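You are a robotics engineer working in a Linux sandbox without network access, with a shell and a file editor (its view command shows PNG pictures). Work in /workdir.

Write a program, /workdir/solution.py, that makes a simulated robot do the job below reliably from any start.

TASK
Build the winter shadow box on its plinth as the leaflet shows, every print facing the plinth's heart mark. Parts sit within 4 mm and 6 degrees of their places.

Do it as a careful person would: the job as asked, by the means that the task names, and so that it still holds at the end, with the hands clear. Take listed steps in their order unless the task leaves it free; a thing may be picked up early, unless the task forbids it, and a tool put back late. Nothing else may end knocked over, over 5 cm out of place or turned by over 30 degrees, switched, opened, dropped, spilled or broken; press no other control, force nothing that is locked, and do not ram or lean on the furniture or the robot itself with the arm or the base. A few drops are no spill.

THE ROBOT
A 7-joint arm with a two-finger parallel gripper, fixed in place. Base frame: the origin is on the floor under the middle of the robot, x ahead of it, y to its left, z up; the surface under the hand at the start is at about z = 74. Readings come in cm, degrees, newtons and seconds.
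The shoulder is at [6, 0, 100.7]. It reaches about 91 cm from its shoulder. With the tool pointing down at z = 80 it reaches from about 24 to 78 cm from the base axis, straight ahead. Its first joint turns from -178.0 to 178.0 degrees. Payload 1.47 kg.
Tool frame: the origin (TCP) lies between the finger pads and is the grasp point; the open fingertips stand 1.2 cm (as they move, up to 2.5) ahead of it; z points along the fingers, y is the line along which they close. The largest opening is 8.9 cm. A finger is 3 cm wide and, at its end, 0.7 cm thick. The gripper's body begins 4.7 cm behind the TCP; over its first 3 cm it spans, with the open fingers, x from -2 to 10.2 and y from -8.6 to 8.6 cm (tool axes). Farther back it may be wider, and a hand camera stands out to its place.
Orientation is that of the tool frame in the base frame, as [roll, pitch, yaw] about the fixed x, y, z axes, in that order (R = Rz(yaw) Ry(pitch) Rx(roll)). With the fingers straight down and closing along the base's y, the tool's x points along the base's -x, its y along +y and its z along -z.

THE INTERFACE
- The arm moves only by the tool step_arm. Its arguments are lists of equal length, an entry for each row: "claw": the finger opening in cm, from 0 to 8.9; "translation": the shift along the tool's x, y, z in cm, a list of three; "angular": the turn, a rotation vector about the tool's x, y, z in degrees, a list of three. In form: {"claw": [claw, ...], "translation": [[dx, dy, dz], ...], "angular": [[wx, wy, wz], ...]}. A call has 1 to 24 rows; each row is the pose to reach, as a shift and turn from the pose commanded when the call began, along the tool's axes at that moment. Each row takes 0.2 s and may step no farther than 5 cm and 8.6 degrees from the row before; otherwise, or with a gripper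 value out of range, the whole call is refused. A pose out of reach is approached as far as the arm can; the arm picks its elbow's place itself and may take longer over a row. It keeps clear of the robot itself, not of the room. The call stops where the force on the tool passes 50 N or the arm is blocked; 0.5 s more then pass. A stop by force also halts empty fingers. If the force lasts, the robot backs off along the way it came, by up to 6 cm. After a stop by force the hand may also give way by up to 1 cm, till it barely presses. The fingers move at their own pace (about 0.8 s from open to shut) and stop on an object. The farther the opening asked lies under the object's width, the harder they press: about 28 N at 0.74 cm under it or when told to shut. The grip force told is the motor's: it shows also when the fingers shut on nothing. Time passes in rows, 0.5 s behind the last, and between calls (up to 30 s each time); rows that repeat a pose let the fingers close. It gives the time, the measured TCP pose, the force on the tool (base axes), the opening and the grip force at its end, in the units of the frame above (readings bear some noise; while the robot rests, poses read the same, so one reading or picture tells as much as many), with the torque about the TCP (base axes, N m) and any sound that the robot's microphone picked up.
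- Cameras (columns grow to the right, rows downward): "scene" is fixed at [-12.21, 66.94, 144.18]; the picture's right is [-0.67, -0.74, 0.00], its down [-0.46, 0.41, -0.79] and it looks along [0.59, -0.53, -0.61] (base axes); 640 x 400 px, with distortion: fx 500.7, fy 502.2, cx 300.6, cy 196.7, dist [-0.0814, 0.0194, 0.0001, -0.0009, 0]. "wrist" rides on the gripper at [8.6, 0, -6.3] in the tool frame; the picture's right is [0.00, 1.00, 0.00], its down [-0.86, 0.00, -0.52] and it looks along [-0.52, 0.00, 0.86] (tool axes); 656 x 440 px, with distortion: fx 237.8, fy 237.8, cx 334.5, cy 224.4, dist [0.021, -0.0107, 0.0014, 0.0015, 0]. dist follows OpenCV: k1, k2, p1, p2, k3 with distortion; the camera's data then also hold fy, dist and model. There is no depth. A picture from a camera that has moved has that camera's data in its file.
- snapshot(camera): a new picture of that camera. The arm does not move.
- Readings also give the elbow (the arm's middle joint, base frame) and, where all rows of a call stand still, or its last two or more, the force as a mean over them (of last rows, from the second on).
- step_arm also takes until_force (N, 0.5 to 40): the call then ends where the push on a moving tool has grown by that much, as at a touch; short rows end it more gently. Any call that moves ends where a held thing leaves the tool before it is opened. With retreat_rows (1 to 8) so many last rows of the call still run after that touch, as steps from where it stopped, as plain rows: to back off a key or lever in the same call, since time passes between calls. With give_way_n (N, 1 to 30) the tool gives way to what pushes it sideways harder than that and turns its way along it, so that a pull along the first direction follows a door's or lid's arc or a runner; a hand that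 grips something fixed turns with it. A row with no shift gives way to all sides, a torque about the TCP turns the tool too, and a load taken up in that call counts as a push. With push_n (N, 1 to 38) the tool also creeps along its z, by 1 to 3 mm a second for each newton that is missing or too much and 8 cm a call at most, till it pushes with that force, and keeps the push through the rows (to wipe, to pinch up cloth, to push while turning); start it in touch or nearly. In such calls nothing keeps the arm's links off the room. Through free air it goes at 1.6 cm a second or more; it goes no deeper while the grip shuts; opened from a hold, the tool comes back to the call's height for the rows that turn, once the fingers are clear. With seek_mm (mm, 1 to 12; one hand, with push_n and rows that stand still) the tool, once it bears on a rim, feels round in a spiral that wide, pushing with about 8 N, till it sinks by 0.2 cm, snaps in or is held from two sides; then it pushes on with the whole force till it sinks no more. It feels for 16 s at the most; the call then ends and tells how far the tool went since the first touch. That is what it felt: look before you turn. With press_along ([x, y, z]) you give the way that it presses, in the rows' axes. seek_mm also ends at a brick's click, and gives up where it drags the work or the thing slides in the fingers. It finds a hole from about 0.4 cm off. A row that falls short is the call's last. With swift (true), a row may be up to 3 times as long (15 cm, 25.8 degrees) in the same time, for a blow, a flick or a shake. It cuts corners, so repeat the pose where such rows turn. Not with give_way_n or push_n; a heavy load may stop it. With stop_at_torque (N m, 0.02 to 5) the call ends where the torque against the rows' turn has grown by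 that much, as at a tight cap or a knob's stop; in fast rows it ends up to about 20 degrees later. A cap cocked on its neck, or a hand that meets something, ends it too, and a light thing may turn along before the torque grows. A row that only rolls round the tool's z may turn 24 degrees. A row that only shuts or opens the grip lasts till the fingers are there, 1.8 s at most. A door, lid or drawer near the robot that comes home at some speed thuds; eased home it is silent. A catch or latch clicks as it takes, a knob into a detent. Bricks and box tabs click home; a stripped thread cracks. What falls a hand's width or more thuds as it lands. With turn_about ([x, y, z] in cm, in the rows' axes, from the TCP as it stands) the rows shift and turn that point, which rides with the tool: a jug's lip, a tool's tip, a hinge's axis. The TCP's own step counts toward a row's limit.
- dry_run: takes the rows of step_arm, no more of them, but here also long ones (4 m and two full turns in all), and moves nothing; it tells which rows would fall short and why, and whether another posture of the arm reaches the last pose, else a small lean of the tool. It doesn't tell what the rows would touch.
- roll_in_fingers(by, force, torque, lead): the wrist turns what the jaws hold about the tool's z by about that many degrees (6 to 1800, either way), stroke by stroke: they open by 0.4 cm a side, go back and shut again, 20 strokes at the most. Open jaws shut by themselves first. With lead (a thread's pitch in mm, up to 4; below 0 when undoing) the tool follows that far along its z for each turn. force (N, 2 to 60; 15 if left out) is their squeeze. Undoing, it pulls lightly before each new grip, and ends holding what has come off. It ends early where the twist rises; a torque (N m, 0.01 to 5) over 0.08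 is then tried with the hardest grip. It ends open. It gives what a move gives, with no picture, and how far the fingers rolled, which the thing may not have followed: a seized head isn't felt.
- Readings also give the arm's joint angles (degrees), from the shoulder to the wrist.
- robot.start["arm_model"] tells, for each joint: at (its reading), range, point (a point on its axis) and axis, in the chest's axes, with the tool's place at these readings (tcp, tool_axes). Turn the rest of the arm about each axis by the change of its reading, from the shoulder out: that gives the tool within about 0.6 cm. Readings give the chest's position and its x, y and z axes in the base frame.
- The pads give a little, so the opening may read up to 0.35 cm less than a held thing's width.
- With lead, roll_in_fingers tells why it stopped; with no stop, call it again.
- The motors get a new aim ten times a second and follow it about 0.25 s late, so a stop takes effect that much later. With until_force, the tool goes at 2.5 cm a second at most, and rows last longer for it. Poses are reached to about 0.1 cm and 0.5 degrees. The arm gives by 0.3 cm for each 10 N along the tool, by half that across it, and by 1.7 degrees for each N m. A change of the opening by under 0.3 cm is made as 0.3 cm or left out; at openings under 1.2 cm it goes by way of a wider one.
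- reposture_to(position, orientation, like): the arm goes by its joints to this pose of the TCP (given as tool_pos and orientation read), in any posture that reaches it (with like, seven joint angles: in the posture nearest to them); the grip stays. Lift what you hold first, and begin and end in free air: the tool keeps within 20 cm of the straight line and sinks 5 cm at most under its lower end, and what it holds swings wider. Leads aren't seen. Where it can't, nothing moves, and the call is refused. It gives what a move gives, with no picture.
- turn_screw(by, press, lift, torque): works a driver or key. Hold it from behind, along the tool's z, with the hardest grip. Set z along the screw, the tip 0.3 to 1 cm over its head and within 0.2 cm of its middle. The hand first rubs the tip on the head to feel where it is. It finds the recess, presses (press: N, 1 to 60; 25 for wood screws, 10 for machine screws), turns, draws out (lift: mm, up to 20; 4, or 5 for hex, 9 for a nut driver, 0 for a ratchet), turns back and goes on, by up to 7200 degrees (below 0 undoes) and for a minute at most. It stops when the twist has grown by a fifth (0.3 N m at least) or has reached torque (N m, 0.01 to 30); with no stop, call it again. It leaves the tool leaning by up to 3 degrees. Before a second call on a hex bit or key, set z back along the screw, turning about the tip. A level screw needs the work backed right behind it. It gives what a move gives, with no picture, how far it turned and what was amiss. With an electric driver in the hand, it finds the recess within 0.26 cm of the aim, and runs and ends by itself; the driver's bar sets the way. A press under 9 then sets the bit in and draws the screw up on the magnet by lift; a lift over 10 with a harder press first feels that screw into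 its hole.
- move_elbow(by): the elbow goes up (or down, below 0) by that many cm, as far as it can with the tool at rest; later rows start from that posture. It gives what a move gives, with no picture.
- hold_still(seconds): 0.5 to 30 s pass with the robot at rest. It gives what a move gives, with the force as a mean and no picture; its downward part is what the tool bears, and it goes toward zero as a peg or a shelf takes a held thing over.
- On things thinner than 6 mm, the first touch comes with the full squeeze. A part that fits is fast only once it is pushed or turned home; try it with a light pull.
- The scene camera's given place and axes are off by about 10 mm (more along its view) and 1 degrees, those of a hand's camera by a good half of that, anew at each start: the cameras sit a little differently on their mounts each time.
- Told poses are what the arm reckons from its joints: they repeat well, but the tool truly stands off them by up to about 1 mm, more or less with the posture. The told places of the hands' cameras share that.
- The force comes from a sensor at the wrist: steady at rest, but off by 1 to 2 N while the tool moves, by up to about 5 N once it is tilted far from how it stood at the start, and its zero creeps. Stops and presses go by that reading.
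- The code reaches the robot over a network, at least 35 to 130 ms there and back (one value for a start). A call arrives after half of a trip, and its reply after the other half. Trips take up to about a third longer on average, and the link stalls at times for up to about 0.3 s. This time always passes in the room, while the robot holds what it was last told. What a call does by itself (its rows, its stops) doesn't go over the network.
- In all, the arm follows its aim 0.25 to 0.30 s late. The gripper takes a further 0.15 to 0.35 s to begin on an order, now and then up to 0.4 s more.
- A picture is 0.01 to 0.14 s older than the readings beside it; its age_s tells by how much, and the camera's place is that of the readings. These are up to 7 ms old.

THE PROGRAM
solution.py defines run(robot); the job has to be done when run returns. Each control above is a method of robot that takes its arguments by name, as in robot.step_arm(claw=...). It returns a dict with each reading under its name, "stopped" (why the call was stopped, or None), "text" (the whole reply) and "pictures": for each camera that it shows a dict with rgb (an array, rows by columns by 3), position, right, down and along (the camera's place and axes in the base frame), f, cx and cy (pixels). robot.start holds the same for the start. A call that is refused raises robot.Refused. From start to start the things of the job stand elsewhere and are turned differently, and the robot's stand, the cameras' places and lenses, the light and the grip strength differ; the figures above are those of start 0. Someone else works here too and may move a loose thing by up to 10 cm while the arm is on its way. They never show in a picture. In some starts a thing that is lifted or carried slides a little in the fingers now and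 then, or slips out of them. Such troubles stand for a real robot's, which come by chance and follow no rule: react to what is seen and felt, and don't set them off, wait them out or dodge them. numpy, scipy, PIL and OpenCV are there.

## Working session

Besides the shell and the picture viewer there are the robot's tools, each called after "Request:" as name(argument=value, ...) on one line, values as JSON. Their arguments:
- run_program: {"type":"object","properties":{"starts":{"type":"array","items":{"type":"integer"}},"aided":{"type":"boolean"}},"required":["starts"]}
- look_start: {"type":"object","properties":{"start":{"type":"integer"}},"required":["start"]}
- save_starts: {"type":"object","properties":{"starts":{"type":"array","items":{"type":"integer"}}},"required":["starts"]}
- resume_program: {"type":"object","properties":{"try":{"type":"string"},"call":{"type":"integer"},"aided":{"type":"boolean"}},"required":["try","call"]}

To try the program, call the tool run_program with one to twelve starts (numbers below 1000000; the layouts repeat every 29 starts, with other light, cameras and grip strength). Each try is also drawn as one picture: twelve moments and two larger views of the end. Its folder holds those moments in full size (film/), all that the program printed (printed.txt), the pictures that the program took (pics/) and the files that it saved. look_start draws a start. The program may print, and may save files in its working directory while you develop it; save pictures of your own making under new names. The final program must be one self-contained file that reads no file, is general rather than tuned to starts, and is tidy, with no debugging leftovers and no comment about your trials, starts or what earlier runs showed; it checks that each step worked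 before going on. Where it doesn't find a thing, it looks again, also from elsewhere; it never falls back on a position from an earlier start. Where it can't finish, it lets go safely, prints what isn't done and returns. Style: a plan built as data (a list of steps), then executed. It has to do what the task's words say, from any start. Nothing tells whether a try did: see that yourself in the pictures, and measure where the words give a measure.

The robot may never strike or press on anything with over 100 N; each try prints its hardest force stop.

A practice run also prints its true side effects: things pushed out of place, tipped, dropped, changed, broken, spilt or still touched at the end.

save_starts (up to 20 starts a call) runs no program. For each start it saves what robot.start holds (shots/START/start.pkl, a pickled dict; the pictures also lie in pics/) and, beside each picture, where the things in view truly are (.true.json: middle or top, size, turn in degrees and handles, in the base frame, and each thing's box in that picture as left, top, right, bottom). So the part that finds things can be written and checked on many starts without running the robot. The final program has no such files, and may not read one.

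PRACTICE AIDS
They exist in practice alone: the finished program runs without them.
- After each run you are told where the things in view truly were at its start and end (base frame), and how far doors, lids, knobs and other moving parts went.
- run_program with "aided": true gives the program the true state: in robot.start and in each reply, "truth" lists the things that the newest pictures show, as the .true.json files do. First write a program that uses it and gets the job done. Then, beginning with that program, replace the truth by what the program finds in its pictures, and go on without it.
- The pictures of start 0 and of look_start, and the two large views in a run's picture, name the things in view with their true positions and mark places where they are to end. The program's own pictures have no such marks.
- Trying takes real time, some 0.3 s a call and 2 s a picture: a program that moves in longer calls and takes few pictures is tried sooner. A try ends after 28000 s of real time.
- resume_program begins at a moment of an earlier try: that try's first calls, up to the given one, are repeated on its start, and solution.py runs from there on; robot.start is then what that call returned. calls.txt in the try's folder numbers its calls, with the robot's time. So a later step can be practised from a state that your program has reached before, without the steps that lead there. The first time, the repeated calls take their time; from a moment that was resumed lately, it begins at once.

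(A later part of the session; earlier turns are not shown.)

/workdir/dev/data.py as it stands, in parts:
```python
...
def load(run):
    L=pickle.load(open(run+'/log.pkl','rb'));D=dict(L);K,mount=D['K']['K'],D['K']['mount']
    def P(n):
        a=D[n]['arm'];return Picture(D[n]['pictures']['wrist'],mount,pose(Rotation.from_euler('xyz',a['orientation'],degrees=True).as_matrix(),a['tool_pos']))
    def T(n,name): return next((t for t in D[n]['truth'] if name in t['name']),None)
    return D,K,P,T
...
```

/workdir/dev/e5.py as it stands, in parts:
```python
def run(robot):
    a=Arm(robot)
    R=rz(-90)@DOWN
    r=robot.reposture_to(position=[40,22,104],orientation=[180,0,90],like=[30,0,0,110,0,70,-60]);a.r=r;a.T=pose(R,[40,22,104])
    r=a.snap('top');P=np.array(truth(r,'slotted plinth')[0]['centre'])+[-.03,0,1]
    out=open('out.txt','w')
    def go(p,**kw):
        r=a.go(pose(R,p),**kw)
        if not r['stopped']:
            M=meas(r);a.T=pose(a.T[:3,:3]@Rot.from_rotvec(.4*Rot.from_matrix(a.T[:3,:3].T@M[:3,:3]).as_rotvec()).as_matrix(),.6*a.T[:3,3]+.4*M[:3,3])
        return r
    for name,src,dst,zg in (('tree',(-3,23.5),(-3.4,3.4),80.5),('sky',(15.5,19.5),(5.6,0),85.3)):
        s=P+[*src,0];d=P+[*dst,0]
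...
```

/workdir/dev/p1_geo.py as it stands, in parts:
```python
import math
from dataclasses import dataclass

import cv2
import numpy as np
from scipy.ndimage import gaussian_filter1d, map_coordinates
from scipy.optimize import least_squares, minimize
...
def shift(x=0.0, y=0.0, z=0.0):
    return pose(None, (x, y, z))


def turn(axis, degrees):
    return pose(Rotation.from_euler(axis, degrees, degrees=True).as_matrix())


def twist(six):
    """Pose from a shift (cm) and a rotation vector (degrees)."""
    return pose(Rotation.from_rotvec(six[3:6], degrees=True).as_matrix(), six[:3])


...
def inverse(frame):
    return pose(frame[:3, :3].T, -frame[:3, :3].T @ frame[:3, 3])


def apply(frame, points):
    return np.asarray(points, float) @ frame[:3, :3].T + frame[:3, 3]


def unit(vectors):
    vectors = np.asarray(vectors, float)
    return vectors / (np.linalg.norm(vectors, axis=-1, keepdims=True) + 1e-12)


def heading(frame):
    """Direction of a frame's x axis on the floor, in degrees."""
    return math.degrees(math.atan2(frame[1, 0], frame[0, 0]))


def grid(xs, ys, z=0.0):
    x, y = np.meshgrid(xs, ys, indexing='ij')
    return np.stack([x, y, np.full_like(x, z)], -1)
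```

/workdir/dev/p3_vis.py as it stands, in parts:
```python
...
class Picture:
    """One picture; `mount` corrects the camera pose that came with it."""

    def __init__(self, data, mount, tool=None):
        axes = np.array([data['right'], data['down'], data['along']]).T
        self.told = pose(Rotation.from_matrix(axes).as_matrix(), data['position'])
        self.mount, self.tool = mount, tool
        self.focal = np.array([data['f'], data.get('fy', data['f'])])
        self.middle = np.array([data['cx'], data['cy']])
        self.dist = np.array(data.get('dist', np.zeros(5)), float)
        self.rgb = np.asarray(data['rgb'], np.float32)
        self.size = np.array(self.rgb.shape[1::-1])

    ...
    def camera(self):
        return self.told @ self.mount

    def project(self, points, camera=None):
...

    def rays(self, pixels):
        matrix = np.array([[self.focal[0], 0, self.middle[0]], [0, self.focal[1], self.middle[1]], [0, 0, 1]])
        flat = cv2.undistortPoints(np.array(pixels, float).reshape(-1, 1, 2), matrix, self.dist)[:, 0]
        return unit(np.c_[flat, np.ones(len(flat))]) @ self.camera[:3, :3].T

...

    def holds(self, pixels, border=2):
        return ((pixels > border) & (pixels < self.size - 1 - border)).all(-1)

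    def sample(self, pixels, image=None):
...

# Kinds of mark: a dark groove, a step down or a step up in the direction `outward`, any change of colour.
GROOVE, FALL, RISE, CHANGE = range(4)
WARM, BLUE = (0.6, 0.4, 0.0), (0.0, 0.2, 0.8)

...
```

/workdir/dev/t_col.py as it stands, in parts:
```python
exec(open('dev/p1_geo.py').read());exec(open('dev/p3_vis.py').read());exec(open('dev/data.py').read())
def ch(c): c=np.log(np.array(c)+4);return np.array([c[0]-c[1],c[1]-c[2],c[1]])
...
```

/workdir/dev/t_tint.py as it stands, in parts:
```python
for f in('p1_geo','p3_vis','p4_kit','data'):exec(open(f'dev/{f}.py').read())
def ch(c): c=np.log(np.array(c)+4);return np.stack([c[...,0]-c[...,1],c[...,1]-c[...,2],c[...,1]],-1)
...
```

View /workdir/v/a.png

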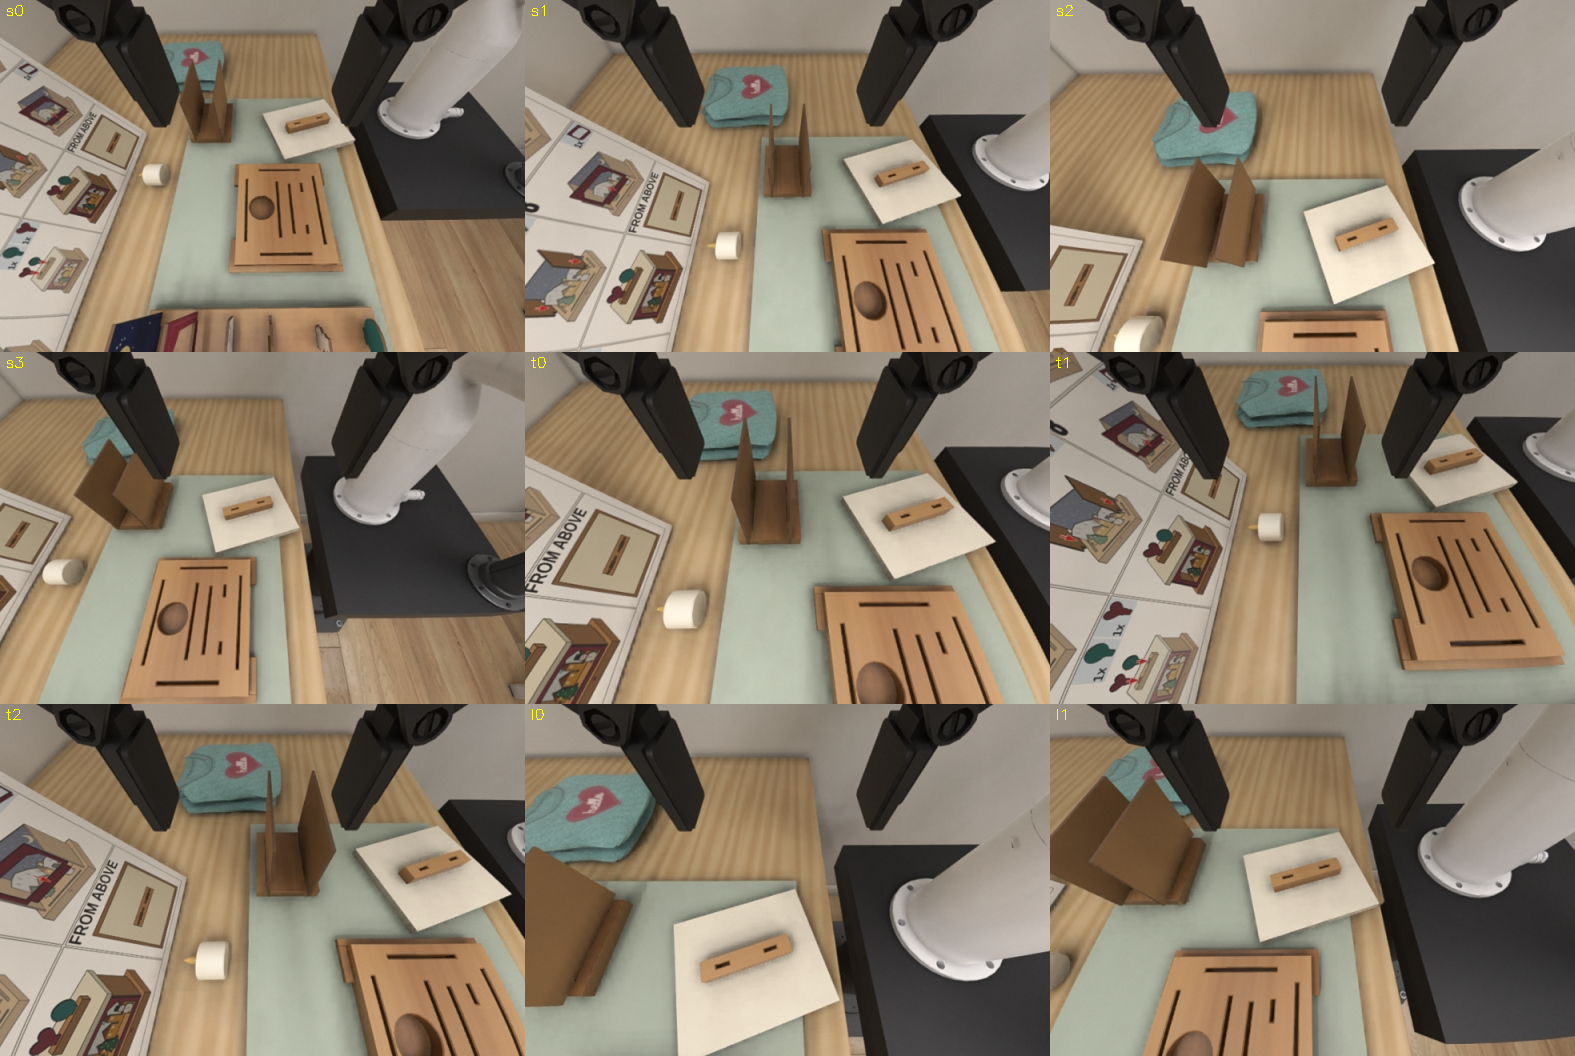

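View /workdir/start0/pics/000_scene.png

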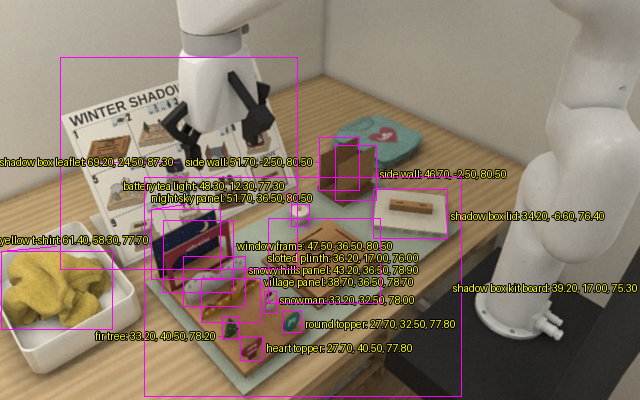

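```bash
cd /workdir; cat > dev/t1.py <<'E'
for f in('p1_geo','p3_vis','p4_kit','data'):exec(open(f'dev/{f}.py').read())
import json
for s in range(29):
    T={}
    for f in glob.glob(f'shots/{s}/pics/*.true.json'):
        j=json.load(open(f));j=j if isinstance(j,list) else j.get('things',j)
        for t in j:T[t['name']]=t
    pl=np.array(T['slotted plinth']['centre'])
    o=[]
    for n,t in T.items():
        if any(k in n for k in('panel','wall','topper','snowman','tree','frame','board','plinth')):continue
        o.append(f"{n.split()[-1]}{np.round(np.array(t['centre'])-pl)[:2].astype(int).tolist()}"+(f"{np.round(t['size']).astype(int).tolist()}" if not any(k in n for k in('lid','tea','leaf')) else '')+(f"y{t['yaw']:.0f}" if 'leaf' in n else ''))
    print(s,pl[:2].round(),round(T['slotted plinth']['yaw']),' '.join(o).replace(', ',','))
E
python3 dev/t1.py
```

```text
Traceback (most recent call last):
  File "/workdir/dev/t1.py", line 12, in <module>
    o.append(f"{n.split()[-1]}{np.round(np.array(t['centre'])-pl)[:2].astype(int).tolist()}"+(f"{np.round(t['size']).astype(int).tolist()}" if not any(k in n for k in('lid','tea','leaf')) else '')+(f"y{t['yaw']:.0f}" if 'leaf' in n else ''))
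                                                                                                          ~^^^^^^^^
KeyError: 'size'
```

```bash
cd /workdir; cat > dev/t2.py <<'E'
for f in('p1_geo','p3_vis','p4_kit','data'):exec(open(f'dev/{f}.py').read())
def tints(p):
    l=np.log(cv2.GaussianBlur(p.rgb,(0,0),.8)+4);return np.dstack([l[...,0]-l[...,1],l[...,1]-l[...,2],l[...,1]])
rows=[]
for run in sorted(glob.glob('runs/013*')):
    D,K,P,T=load(run);p=P('p2');b=np.median(p.sample(p.project(apply(K,grid(np.arange(9,17.),np.arange(-8,8.),-2))),tints(p)).reshape(-1,3),0)
    print(run,b,np.exp(b[2]))
    r=[]
    for n in('s0','t0','t1'):
        p=P(n);t=tints(p)-b
        w=np.exp(-.5*(((t[...,:2]-[.085,-.01])/[.04,.06])**2).sum(-1))*np.clip((t[...,2]+.6)/.4,0,1)
        y=np.clip((t[...,1]-.3)/.15,0,1)*np.clip((t[...,2]+.5)/.3,0,1)
        im=np.dstack([w,w,np.maximum(w,y)])[::-1,::-1]*255
        r.append(cv2.resize(im,None,fx=.6,fy=.6,interpolation=cv2.INTER_AREA))
    r.append(cv2.resize(p.rgb[::-1,::-1,::-1],None,fx=.6,fy=.6,interpolation=cv2.INTER_AREA))
    rows.append(np.hstack(r))
cv2.imwrite('v/a.png',np.vstack(rows))
E
python3 dev/t2.py
```

```text
runs/013_start15 [-0.03  0.1   5.25] 191.03773
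runs/013_start18 [-0.07  0.09  5.24] 188.60574
runs/013_start20 [-0.13  0.06  5.2 ] 180.7888
runs/013_start23 [-0.03  0.12  5.11] 165.54536
runs/013_start24 [-0.05  0.11  5.34] 208.12434
runs/013_start5 [-0.03  0.12  5.1 ] 164.3591[ WARN:0@0.759] global loadsave.cpp:1063 imwrite_ Unsupported depth image for selected encoder is fallbacked to CV_8U.
```

View /workdir/v/a.png

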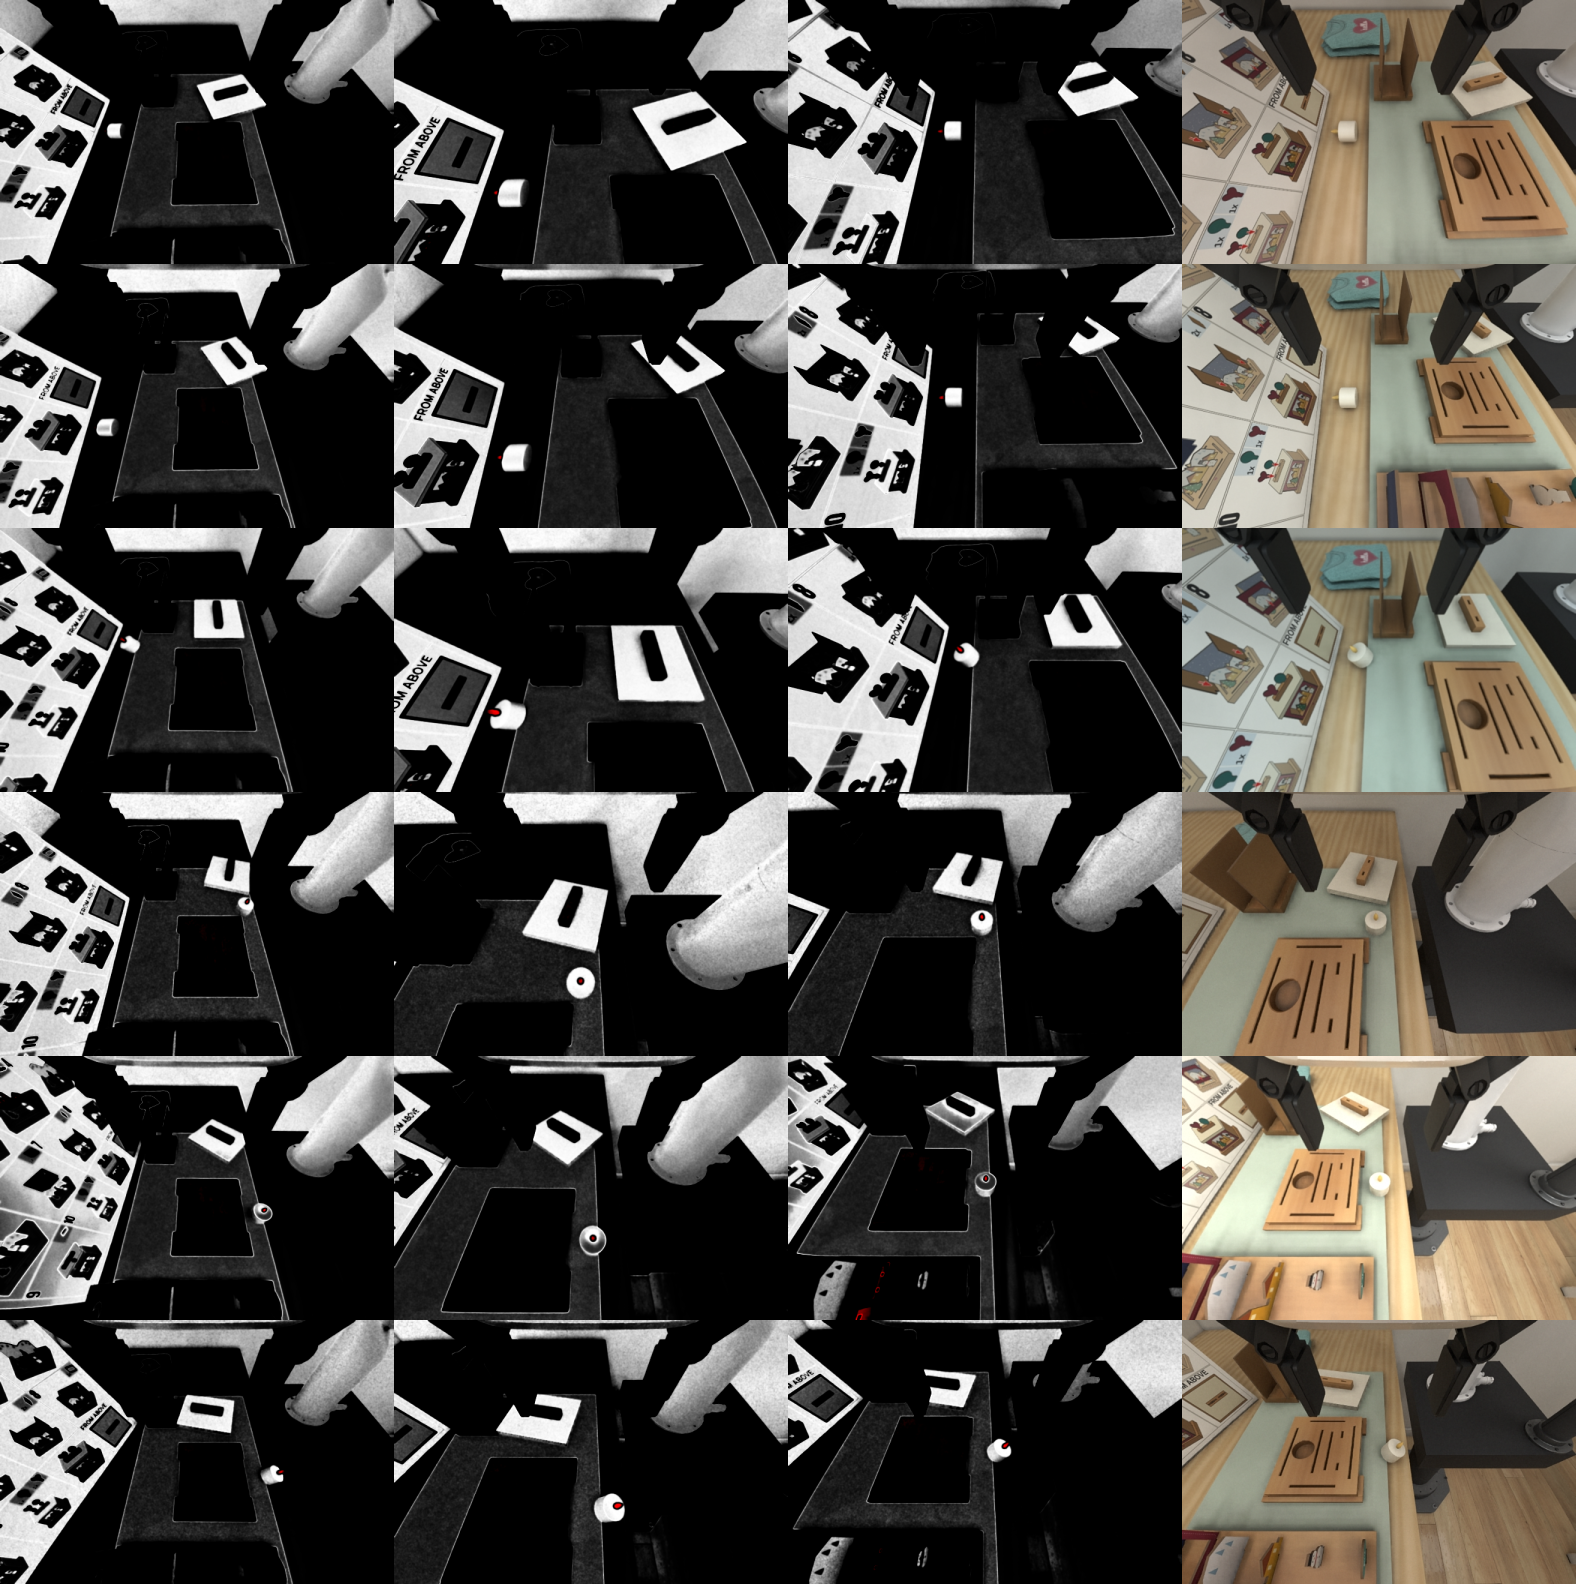

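```bash
cd /workdir; sed -i "s/np.round(t\['size'\])/np.round(t.get('size',[0]))/; s/np.array(t\['centre'\])-pl/np.array(t.get('centre',t.get('top',pl)))-pl/" dev/t1.py; python3 dev/t1.py | cut -c1-230
```

```text
0 [36. 17.] -90 light[12,-5] lid[-2,-24] leaflet[33,8]y-93 t-shirt[25,41][0]
1 [36. 27.] -90 light[10,-3] lid[-3,-20] leaflet[33,1]y-85
2 [41. 12.] -90 light[16,-1] lid[-1,-19] leaflet[35,-3]y-96Traceback (most recent call last):
  File "/workdir/dev/t1.py", line 8, in <module>
    pl=np.array(T['slotted plinth']['centre'])
                ~^^^^^^^^^^^^^^^^^^
KeyError: 'slotted plinth'
```

```bash
cd /workdir; cat > dev/t1.py <<'E'
import json,glob,pickle,numpy as np,collections
names=collections.Counter()
for s in range(29):
    T={}
    for f in glob.glob(f'shots/{s}/pics/*.true.json')+glob.glob(f'shots/{s+29}/pics/*.true.json'):
        j=json.load(open(f));j=j if isinstance(j,list) else j.get('things',j)
        for t in j:T[t['name']]=t
    pl=np.array(T['shadow box kit board']['centre'])-[3,0,0]
    o=[]
    for n,t in T.items():
        if any(k in n for k in('panel','wall','topper','snowman','tree','frame','board','plinth')):continue
        o.append(f"{n.split()[-1]}{np.round(np.array(t.get('centre',t.get('top')))-pl)[:2].astype(int).tolist()}"+(f"y{t['yaw']+90:.0f}" if 'leaf' in n else ''))
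    print(s,pl[:2].round(),' '.join(o).replace(', ',','))
E
python3 dev/t1.py | cut -c1-230
```

```text
0 [36. 17.] light[12,-5] lid[-2,-24] leaflet[33,8]y-3 t-shirt[25,41] t-shirt[22,-40]
1 [36. 27.] light[10,-3] lid[-3,-20] leaflet[33,1]y5
2 [41. 12.] light[16,-1] lid[-1,-19] leaflet[35,-3]y-6
3 [36. 22.] light[15,-2] lid[-1,-21] leaflet[30,1]y-1 t-shirt[22,-40]
4 [36. 22.] light[12,-7] lid[-2,-24] leaflet[37,-6]y0
5 [36. 22.] light[-14,0] lid[0,-20] t-shirt[23,-40]
6 [46. 27.] light[12,-5] lid[-5,-28] t-shirt[23,-40]
7 [46. 17.] light[17,7] lid[1,-19] t-shirt[23,-40]
8 [46. 27.] light[17,-3] lid[-4,-23] t-shirt[22,-40]
9 [46. 27.] light[13,-5] lid[-8,-25] t-shirt[23,-40] leaflet[33,-4]y-5
10 [41. 12.] light[17,-9] lid[-5,-21] leaflet[32,2]y-3
11 [46. 32.] light[16,3] lid[-5,-25]
12 [41. 17.] light[17,2] lid[-5,-28]
13 [36. 32.] light[12,2] lid[-5,-23]
14 [46. 17.] light[-11,9] lid[-5,-26]
15 [36. 22.] light[22,-7] lid[-7,-18]
16 [36. 22.] light[-12,0] lid[-6,-24] leaflet[33,-1]y-3
17 [36. 27.] light[12,-9] lid[-7,-22] t-shirt[22,-40] leaflet[33,-3]y-1
18 [36. 22.] light[23,1] lid[-7,-19] t-shirt[23,-40]
19 [36. 22.] light[14,5] lid[-7,-19] t-shirt[23,-40]
20 [41. 27.] light[20,-10] lid[-3,-20] leaflet[34,2]y-3
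21 [46. 22.] light[-11,-7] lid[-6,-27] t-shirt[23,-40]
22 [36. 17.] light[4,-24] lid[-9,-22]Traceback (most recent call last):
  File "/workdir/dev/t1.py", line 8, in <module>
    pl=np.array(T['shadow box kit board']['centre'])-[3,0,0]
                ~^^^^^^^^^^^^^^^^^^^^^^^^
KeyError: 'shadow box kit board'
```

```bash
cd /workdir; cat > dev/t3.py <<'E'
for f in('p1_geo','p3_vis','p4_kit','data'):exec(open(f'dev/{f}.py').read())
D,K,P,T=load('runs/013_start24')
for n in('t0','t1','l1'):
    p=P(n);print(n,'board',np.percentile(p.sample(p.project(apply(K,grid(np.arange(9,17.),np.arange(-8,8.),-2)))).reshape(-1,3),[10,50,95],0).round().tolist())
    c=np.array(T(n,'tea')['centre'])
    print(p.sample(p.project(c+[[x,1,.75] for x in np.arange(-2.4,2.5,.4)])).round().astype(int).tolist())
    c=np.array(T(n,'lid')['centre'])
    print(p.sample(p.project(c+[[x,3.5,-.1] for x in np.arange(-6,6,1.5)])).round().astype(int).tolist())
import json
v=[]
for s in range(40):
    im=cv2.imread(f'shots/{s}/pics/000_wrist.png');v.append(int(np.percentile(im[...,1],97)))
print(v)
E
python3 dev/t3.py
```

```text
t0 board [[191.0, 201.0, 178.0], [203.0, 214.0, 190.0], [212.0, 223.0, 199.0]]
[[193, 165, 119], [188, 162, 122], [231, 222, 198], [255, 255, 255], [254, 254, 252], [255, 255, 249], [253, 254, 248], [255, 255, 252], [254, 254, 253], [255, 255, 251], [232, 230, 210], [128, 134, 118], [133, 137, 122]]
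[[220, 211, 186], [218, 208, 183], [157, 143, 122], [201, 193, 171], [229, 219, 195], [237, 228, 202], [240, 230, 203], [242, 233, 206]]
t1 board [[219.0, 230.0, 204.0], [226.0, 238.0, 211.0], [241.0, 253.0, 225.0]]
[[216, 183, 131], [214, 185, 137], [255, 255, 243], [255, 255, 255], [255, 255, 254], [255, 255, 255], [255, 255, 255], [255, 255, 255], [255, 255, 255], [255, 255, 255], [255, 255, 248], [139, 143, 125], [141, 146, 130]]
[[254, 254, 225], [253, 247, 218], [180, 161, 132], [235, 226, 200], [255, 254, 230], [255, 255, 240], [254, 254, 240], [255, 255, 244]]
l1 board [[218.0, 213.0, 186.0], [232.0, 243.0, 216.0], [238.0, 247.0, 220.0]]
[[34, 31, 26], [33, 30, 25], [171, 152, 124], [251, 218, 170], [250, 218, 169], [235, 199, 149], [238, 203, 152], [244, 213, 163], [226, 196, 147], [189, 160, 119], [216, 225, 202], [214, 224, 200], [210, 221, 197]]
[[255, 255, 230], [255, 253, 225], [204, 187, 158], [246, 235, 209], [254, 255, 233], [255, 255, 244], [254, 254, 247], [255, 255, 245]]
[180, 200, 208, 174, 181, 167, 185, 200, 203, 201, 201, 182, 187, 206, 188, 203, 185, 198, 208, 225, 208, 183, 200, 185, 253, 216, 194, 178, 163, 199, 202, 204, 232, 170, 180, 209, 187, 198, 190, 185]
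```

```bash
cd /workdir; python3 - <<'E'
s=open('dev/p3_vis.py').read()
s=s.replace('''    """One picture; `mount` corrects the camera pose that came with it."""

    def __init__(self, data, mount, tool=None):''','''    """One picture. `mount` corrects the camera pose that came with it; `board` is the kit board's colour."""

    def __init__(self, data, mount, board=None):''')
s=s.replace("self.mount, self.tool = mount, tool","self.mount, self.board, self.maps = mount, board, {}")
a=s.index("    def rays(");b=s.index("    def holds(")
s=s[:a]+s[b:]
s=s.replace('''

# Kinds of mark''','''
    def likeness(self, colour):
        """How like the colour each pixel is, from 0 to 1, in any shade and also where it is overexposed."""
        if colour not in self.maps:
            smooth = cv2.GaussianBlur(self.rgb, (0, 0), 0.8) + 4
            shade = (self.board + 4) * np.exp([colour.red, 0, colour.blue])
            gain = (smooth / shade).max(-1, keepdims=True)
            miss = np.log(smooth / np.minimum(gain * shade, 259))
            hue = (miss[..., 0] - miss[..., 1]) ** 2 + 0.5 * (miss[..., 2] - miss[..., 1]) ** 2
            light = np.log(gain[..., 0])
            beyond = np.maximum(0, np.maximum(colour.darkest - light, light - colour.lightest))
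            self.maps[colour] = np.exp(-0.5 * (hue / colour.spread ** 2 + (beyond / 0.15) ** 2))
        return self.maps[colour]


# A colour is given against the board's, in logarithms: its red and blue over its green, and its green's range.
Colour = namedtuple('Colour', 'red blue spread darkest lightest')
# A patch of a model: the hull of its points, or the polygon through them if it is flat, in one colour.
Patch = namedtuple('Patch', 'points colour flat weight', defaults=(False, 1.0))


def contrast(picture, frame, patch):
    """How much more of its colour lies just within a patch's outline than just beyond; at most 1."""
    points = apply(frame, patch.points)
    corners = picture.project(points)
    if not patch.flat:
        corners = corners[cv2.convexHull(corners.astype(np.float32), returnPoints=False)[:, 0]]
    corners = np.vstack([corners, corners[:1]])
    run = np.r_[0, np.linalg.norm(np.diff(corners, axis=0), axis=1).cumsum()]
    rim = np.stack([np.interp(np.arange(64) * run[-1] / 64, run, column) for column in corners.T], -1)
    outward = unit(np.roll(rim, -1, 0) - np.roll(rim, 1, 0))[:, ::-1] * [1, -1]
    outward *= np.sign((outward * (rim - rim.mean(0))).sum())
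    scale = picture.focal[0] / np.linalg.norm(points.mean(0) - picture.camera[:3, 3])
    depths = np.array([0.07, 0.15, 0.3, 0.55]) * min(scale, run[-1] / 7)
    pixels = rim + np.multiply.outer([-depths, depths], outward)
    within, beyond = picture.sample(pixels, picture.likeness(patch.colour))
    return ((within - beyond) * picture.holds(rim)).mean()


def agreement(pictures, frame, shape):
    total = sum(patch.weight * contrast(picture, frame, patch) for picture in pictures for patch in shape)
    return total / (len(pictures) * sum(abs(patch.weight) for patch in shape))


def match(pictures, frame, shape, doubt):
    """The pose near `frame` at which a shape's outlines agree best with the pictures, and how well."""
    free = np.diag(np.array(doubt, float))[np.flatnonzero(doubt)]
    best = np.zeros(len(free))
    for size in (0.6, 0.15):
        best = minimize(lambda x: 0.004 * x @ x - agreement(pictures, frame @ twist(x @ free), shape), best,
                        method='Nelder-Mead', options=dict(
                            initial_simplex=np.vstack([best, best + size * np.eye(len(free))]),
                            xatol=0.02, fatol=0.002)).x
    frame = frame @ twist(best @ free)
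    return frame, agreement(pictures, frame, shape)


def blobs(pictures, frame, colour, inner, outer, span=38, cell=0.3):
    """Places on a level where a disc of a colour is ringed by other colours, the clearest first."""
    cells = np.arange(-span, span, cell)
    ground = apply(frame, grid(cells, cells))
    total, count = np.zeros((2, len(cells), len(cells)))
    for picture in pictures:
        pixels = picture.project(ground)
        seen = picture.holds(pixels) & (picture.sample(pixels).max(-1) > 0.3 * picture.board.max())
        total += seen * picture.sample(pixels, picture.likeness(colour))
        count += seen
    offsets = np.arange(-round(1.25 * outer / cell), round(1.25 * outer / cell) + 1) * cell
    radius = np.hypot(*np.meshgrid(offsets, offsets))
    disc, ring = radius < inner, (radius > outer) & (radius < 1.25 * outer)
    score = cv2.filter2D(total / np.maximum(count, 1.5), -1, disc / disc.sum() - ring / ring.sum())
    peaks = (score > 0.2) & (score == maximum_filter(score, round(2 * inner / cell)))
    return ground[peaks][np.argsort(-score[peaks])]


# Kinds of mark''')
open('dev/p3_vis.py','w').write(s)
s=open('dev/p1_geo.py').read()
s=s.replace("import math\n","import math\nfrom collections import namedtuple\n").replace("gaussian_filter1d, map_coordinates","gaussian_filter1d, map_coordinates, maximum_filter")
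open('dev/p1_geo.py','w').write(s)
E
cat > dev/data.py <<'E'
import pickle,glob,time,sys
def load(run):
    L=pickle.load(open(run+'/log.pkl','rb'));D=dict(L);K,mount=D['K']['K'],D['K']['mount']
    g=apply(K,grid(np.arange(9,17.),np.arange(-8,8.),-2));p=Picture(D['p2']['pictures']['wrist'],mount)
    board=np.median(p.sample(p.project(g)).reshape(-1,3),0)
    def P(n): return Picture(D[n]['pictures']['wrist'],mount,board)
    def T(n,name): return next((t for t in D[n]['truth'] if name in t['name']),None)
    return D,K,P,T
np.set_printoptions(precision=2,suppress=True,linewidth=220)
E
cat > dev/t4.py <<'E'
for f in('p1_geo','p3_vis','data'):exec(open(f'dev/{f}.py').read())
WHITE=Colour(.085,.01,.04,-.35,1);FLAME=Colour(.17,-.62,.12,-.3,1)
def disc(r,z,n=16): a=np.arange(n)*2*np.pi/n;return np.c_[r*np.cos(a),r*np.sin(a),np.full(n,z)]
def box(a,b): return np.array([[x,y,z] for x in(a[0],b[0]) for y in(a[1],b[1]) for z in(a[2],b[2])],float)
LIGHT=[Patch(np.vstack([disc(1.85,-1.5),disc(1.85,1.5)]),WHITE),Patch(np.vstack([disc(.3,1.7,8),disc(.35,2.2,8),disc(.1,3,8)]),FLAME,weight=.5)]
LID=[Patch(box((-6.3,-7.45,.9),(6.3,7.45,1.3)),WHITE),Patch(box((-.9,-4.5,1.3),(.9,4.5,2.8)),WHITE,weight=-.6)]
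def find_light(pics,c):
    F,q=match(pics,shift(*c),LIGHT[:1],[1,1,.7,0,0,0])
    H=[F]+[F@turn('z',a)@turn('y',t) for t in(28,60,90) for a in range(0,360,20)]
    H.sort(key=lambda f:-agreement(pics,f,LIGHT))
    return max((match(pics,f,LIGHT,[.6,.6,.6,20,20,0]) for f in H[:2]),key=lambda r:r[1])
def find_lid(pics,c):
    F=max((shift(*c)@shift(x,y,-1.3)@turn('z',a) for a in range(0,180,10) for x,y in((0,0),(1,0),(-1,0),(0,1),(0,-1))),key=lambda f:agreement(pics,f,LID))
    F,q=match(pics,F,LID,[1.5,1.5,0,0,0,10])
    return match(pics,F,LID,[.5,.5,.5,5,5,3])
if __name__=='__main__':
  for run in sorted(glob.glob('runs/013*')):
    D,K,P,T=load(run);S=[P('s%d'%k) for k in range(4)];t0=time.time()
    t=T('t1','tea');B=blobs(S,K@shift(z=-.6),WHITE,1.5,2.7);print(run,len(B),B[0]-t['centre'],apply(inverse(K),B[1:4])[:,:2].round().tolist())
    F,q=find_light([P('t%d'%k) for k in range(3)],B[0]);print('  light',apply(F,[0,0,.75])-t['centre'],round(math.degrees(math.acos(F[2,2])),1),t['tilt'],F[:3,2],round(q,2),[round(contrast(P('t%d'%k),F,p),2) for p in LIGHT for k in range(3)],round(time.time()-t0,1))
    print('  false',[round(find_light(S,b)[1],2) for b in B[:3]])
    t=T('l1','lid');B=blobs(S,K@shift(z=-.7),WHITE,6,9.5);print('  ',len(B),B[0]-t['centre'],apply(inverse(K),B[1:4])[:,:2].round().tolist())
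    F,q=find_lid([P('l%d'%k) for k in range(3)],B[0]);print('  lid',apply(F,[0,0,1.4])-t['centre'],round(math.degrees(math.acos(F[2,2])),1),t['tilt'],round((heading(F)-t['yaw'])%180-90,1),round(q,2),round(time.time()-t0,1))
E
python3 dev/t4.py
```

```text
runs/013_start15 28 [-0.49  0.24  0.6 ] [[28.0, -6.0], [-10.0, -23.0], [-14.0, -15.0]]
  light [ 0.27  0.01 -0.24] 76.4 90 [0.97 0.04 0.24] 0.39 [np.float64(0.51), np.float64(0.44), np.float64(0.65), np.float64(0.07), np.float64(0.14), np.float64(0.13)] 1.0
  false [np.float64(0.25), np.float64(0.2), np.float64(0.2)]
   5 [-15.24 -20.23  -0.1 ] [[-5.0, -18.0], [-29.0, -21.0], [31.0, 8.0]]
  lid [-14.99 -18.9   -0.1 ] 3.6 0 49.6 0.05 3.7
runs/013_start18 27 [-0.51  0.29  0.54] [[-9.0, -25.0], [28.0, -2.0], [-13.0, -15.0]]
  light [ 0.21 -0.04 -0.28] 77.2 90 [0.97 0.04 0.22] 0.41 [np.float64(0.52), np.float64(0.5), np.float64(0.67), np.float64(0.07), np.float64(0.11), np.float64(0.07)] 0.9
  false [np.float64(0.23), np.float64(0.2), np.float64(0.12)]
   5 [-14.58 -18.82  -0.17] [[-8.0, -18.0], [-29.0, -21.0], [29.0, 12.0]]
  lid [-15.85 -19.26   0.01] 3.9 0 -62.7 0.05 3.5
runs/013_start20 26 [-0.81  0.27 -0.44] [[25.0, -7.0], [-7.0, -25.0], [-30.0, -38.0]]
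  light [-0.07 -0.12 -0.29] 27.0 27 [0.45 0.01 0.89] 0.45 [np.float64(0.51), np.float64(0.51), np.float64(0.66), np.float64(0.24), np.float64(0.21), np.float64(0.24)] 0.8
  false [np.float64(0.36), np.float64(0.19), np.float64(0.18)]
   6 [-0.21  1.56 -0.14] [[-37.0, -27.0], [-19.0, -38.0], [29.0, 7.0]]
  lid [-0.04 -0.02  0.08] 0.5 0 0.1 0.66 3.3
runs/013_start23 34 [-0.51  0.16 -0.93] [[22.0, -4.0], [-11.0, -28.0], [-4.0, -30.0]]
  light [ 0.01  0.01 -0.14] 1.3 0 [ 0.   -0.02  1.  ] 0.47 [np.float64(0.64), np.float64(0.58), np.float64(0.58), np.float64(0.15), np.float64(0.2), np.float64(0.25)] 0.8
  false [np.float64(0.37), np.float64(0.12), np.float64(0.14)]
   4 [ 1.29  1.76 -0.13] [[-21.0, -38.0], [-30.0, -16.0], [25.0, 10.0]]
  lid [ 0.06  0.11 -0.15] 6.0 6 -0.8 0.61 3.3
runs/013_start24 36 [-0.63  0.14 -0.88] [[-3.0, -31.0], [21.0, -14.0], [-11.0, -24.0]]
  light [-0.14 -0.34 -0.23] 25.7 0 [-0.19 -0.39  0.9 ] 0.38 [np.float64(0.47), np.float64(0.57), np.float64(0.47), np.float64(0.11), np.float64(0.13), np.float64(0.18)] 0.8
  false [np.float64(0.22), np.float64(0.17), np.float64(0.17)]
   6 [-0.    1.35 -0.08] [[-21.0, -34.0], [-29.0, -16.0], [25.0, 0.0]]
  lid [ 0.01  0.12 -0.02] 0.2 0 0.3 0.65 3.1
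runs/013_start5 29 [ 0.42  0.4  -0.45] [[24.0, -6.0], [5.0, -25.0], [-6.0, -22.0]]
  light [ 0.07 -0.01 -0.31] 27.0 28 [-0.45  0.01  0.89] 0.5 [np.float64(0.7), np.float64(0.54), np.float64(0.57), np.float64(0.31), np.float64(0.25), np.float64(0.35)] 0.8
  false [np.float64(0.31), np.float64(0.17), np.float64(0.22)]
   5 [-21.71 -18.51  -0.15] [[0.0, -19.0], [-30.0, -21.0], [32.0, 6.0]]
  lid [-24.03 -20.72  -0.25] 0.9 0 12.2 0.11 3.6
```

```bash
cd /workdir; cat > dev/t5.py <<'E'
src=open('dev/t4.py').read().split("if __name__")[0];exec(src)
AX={'15':(1,0,0),'18':(1,0,0),'20':(.454,0,.891),'5':(-.46,0,.888),'23':(0,0,1),'24':(0,0,1)}
rows=[]
for s,ax in AX.items():
    D,K,P,T=load('runs/013_start'+s);t=T('t1','tea');r=[]
    F=shift(*t['centre'])@turn('y',math.degrees(math.atan2(ax[0],ax[2])))@shift(z=-.75)
    for k in range(3):
        p=P('t%d'%k);c=p.project(np.array(t['centre'])).round().astype(int);Z=3;R=38
        for im in(p.rgb[...,::-1],np.dstack([p.likeness(WHITE)]*2+[np.maximum(p.likeness(WHITE),p.likeness(FLAME))])*255):
            im=cv2.resize(np.pad(im,((R,R),(R,R),(0,0)))[c[1]:c[1]+2*R,c[0]:c[0]+2*R].astype(np.uint8),None,fx=Z,fy=Z,interpolation=cv2.INTER_CUBIC)
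            for pa in LIGHT:
                for q in cv2.convexHull(((p.project(apply(F,pa.points))-c+R+.5)*Z-.5).astype(np.float32))[:,0]: cv2.circle(im,tuple(q.round().astype(int).tolist()),1,(255,0,0),-1)
            r.append(im[::-1,::-1])
    rows.append(np.hstack(r))
cv2.imwrite('v/a.png',np.vstack(rows));print(t)
E
python3 dev/t5.py
```

```text
{'name': 'battery tea light', 'centre': [25.2, 17.6, 77.3], 'size': [3.7, 3.7, 4.5], 'yaw': 156.0, 'tilt': 0, 'foot_top_z': [75.0, 79.5]}
```

View /workdir/v/a.png

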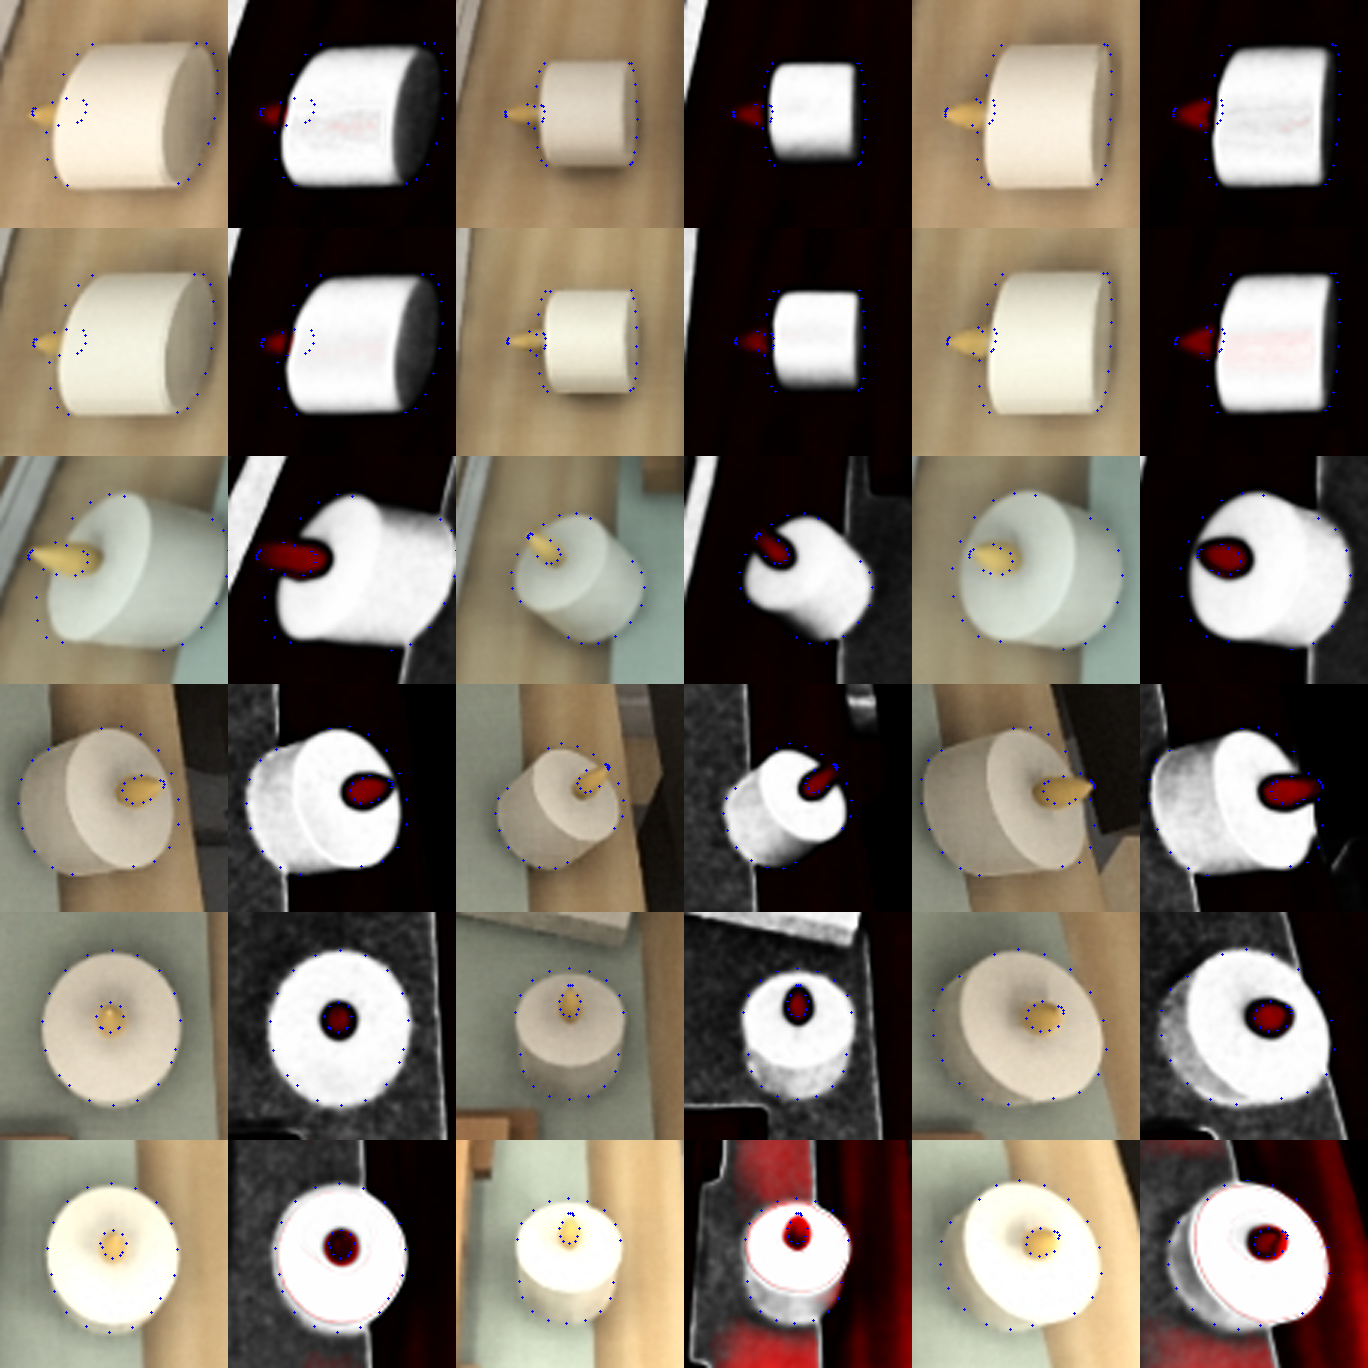

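```bash
cd /workdir; python3 - <<'E'
s=open('dev/p3_vis.py').read()
s=s.replace("""            gain = (smooth / shade).max(-1, keepdims=True)
""","""            gains = smooth / shade
            gain = np.where(smooth[..., 1:2] < 252, gains[..., 1:2], gains.max(-1, keepdims=True))
""")
open('dev/p3_vis.py','w').write(s)
E
cat > dev/t6.py <<'E'
src=open('dev/t4.py').read().split("if __name__")[0];exec(src)
AX={'15':(1,0,0),'18':(1,0,0),'20':(.454,0,.891),'5':(-.46,0,.888),'23':(0,0,1),'24':(0,0,1)}
def col(p,pts):
    c=np.log(p.sample(p.project(pts))+4)-np.log(p.board+4);return np.stack([c[...,0]-c[...,1],c[...,2]-c[...,1],c[...,1]],-1)
for s,ax in AX.items():
    D,K,P,T=load('runs/013_start'+s);t=T('t1','tea');r=[]
    F=shift(*t['centre'])@turn('y',math.degrees(math.atan2(ax[0],ax[2])))@shift(z=-.75)
    print(s,*[col(P('t%d'%k),apply(F,[[0,0,2.3]]))[0] for k in range(3)],'| low',col(P('t0'),apply(F,[[0,0,-1.2]]))[0],col(P('t1'),apply(F,[[0,1.2,-1.]]))[0])
E
python3 dev/t6.py
```

```text
15 [ 0.11 -0.05  0.19] [ 0.24 -0.42 -0.24] [ 0.24 -0.44 -0.13] | low [ 0.13 -0.09 -0.25] [ 0.11 -0.01  0.01]
18 [ 0.19 -0.25 -0.07] [ 0.24 -0.42 -0.13] [ 0.24 -0.43 -0.08] | low [ 0.13 -0.07 -0.21] [ 0.1  -0.01  0.15]
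20 [ 0.24 -0.41  0.07] [ 0.24 -0.43  0.03] [ 0.24 -0.43  0.08] | low [ 0.08 -0.    0.09] [ 0.1  -0.03 -0.04]
5 [ 0.24 -0.45 -0.02] [ 0.26 -0.43 -0.06] [ 0.25 -0.47 -0.15] | low [0.08 0.03 0.25] [ 0.11 -0.03 -0.1 ]
23 [ 0.23 -0.38  0.09] [ 0.24 -0.44 -0.08] [ 0.26 -0.46 -0.08] | low [ 0.19 -0.2   0.05] [ 0.09 -0.03 -0.21]
24 [ 0.24 -0.41  0.01] [ 0.13 -0.43  0.14] [ 0.24 -0.47  0.  ] | low [ 0.11 -0.03  0.15] [ 0.09 -0.02  0.05]
```

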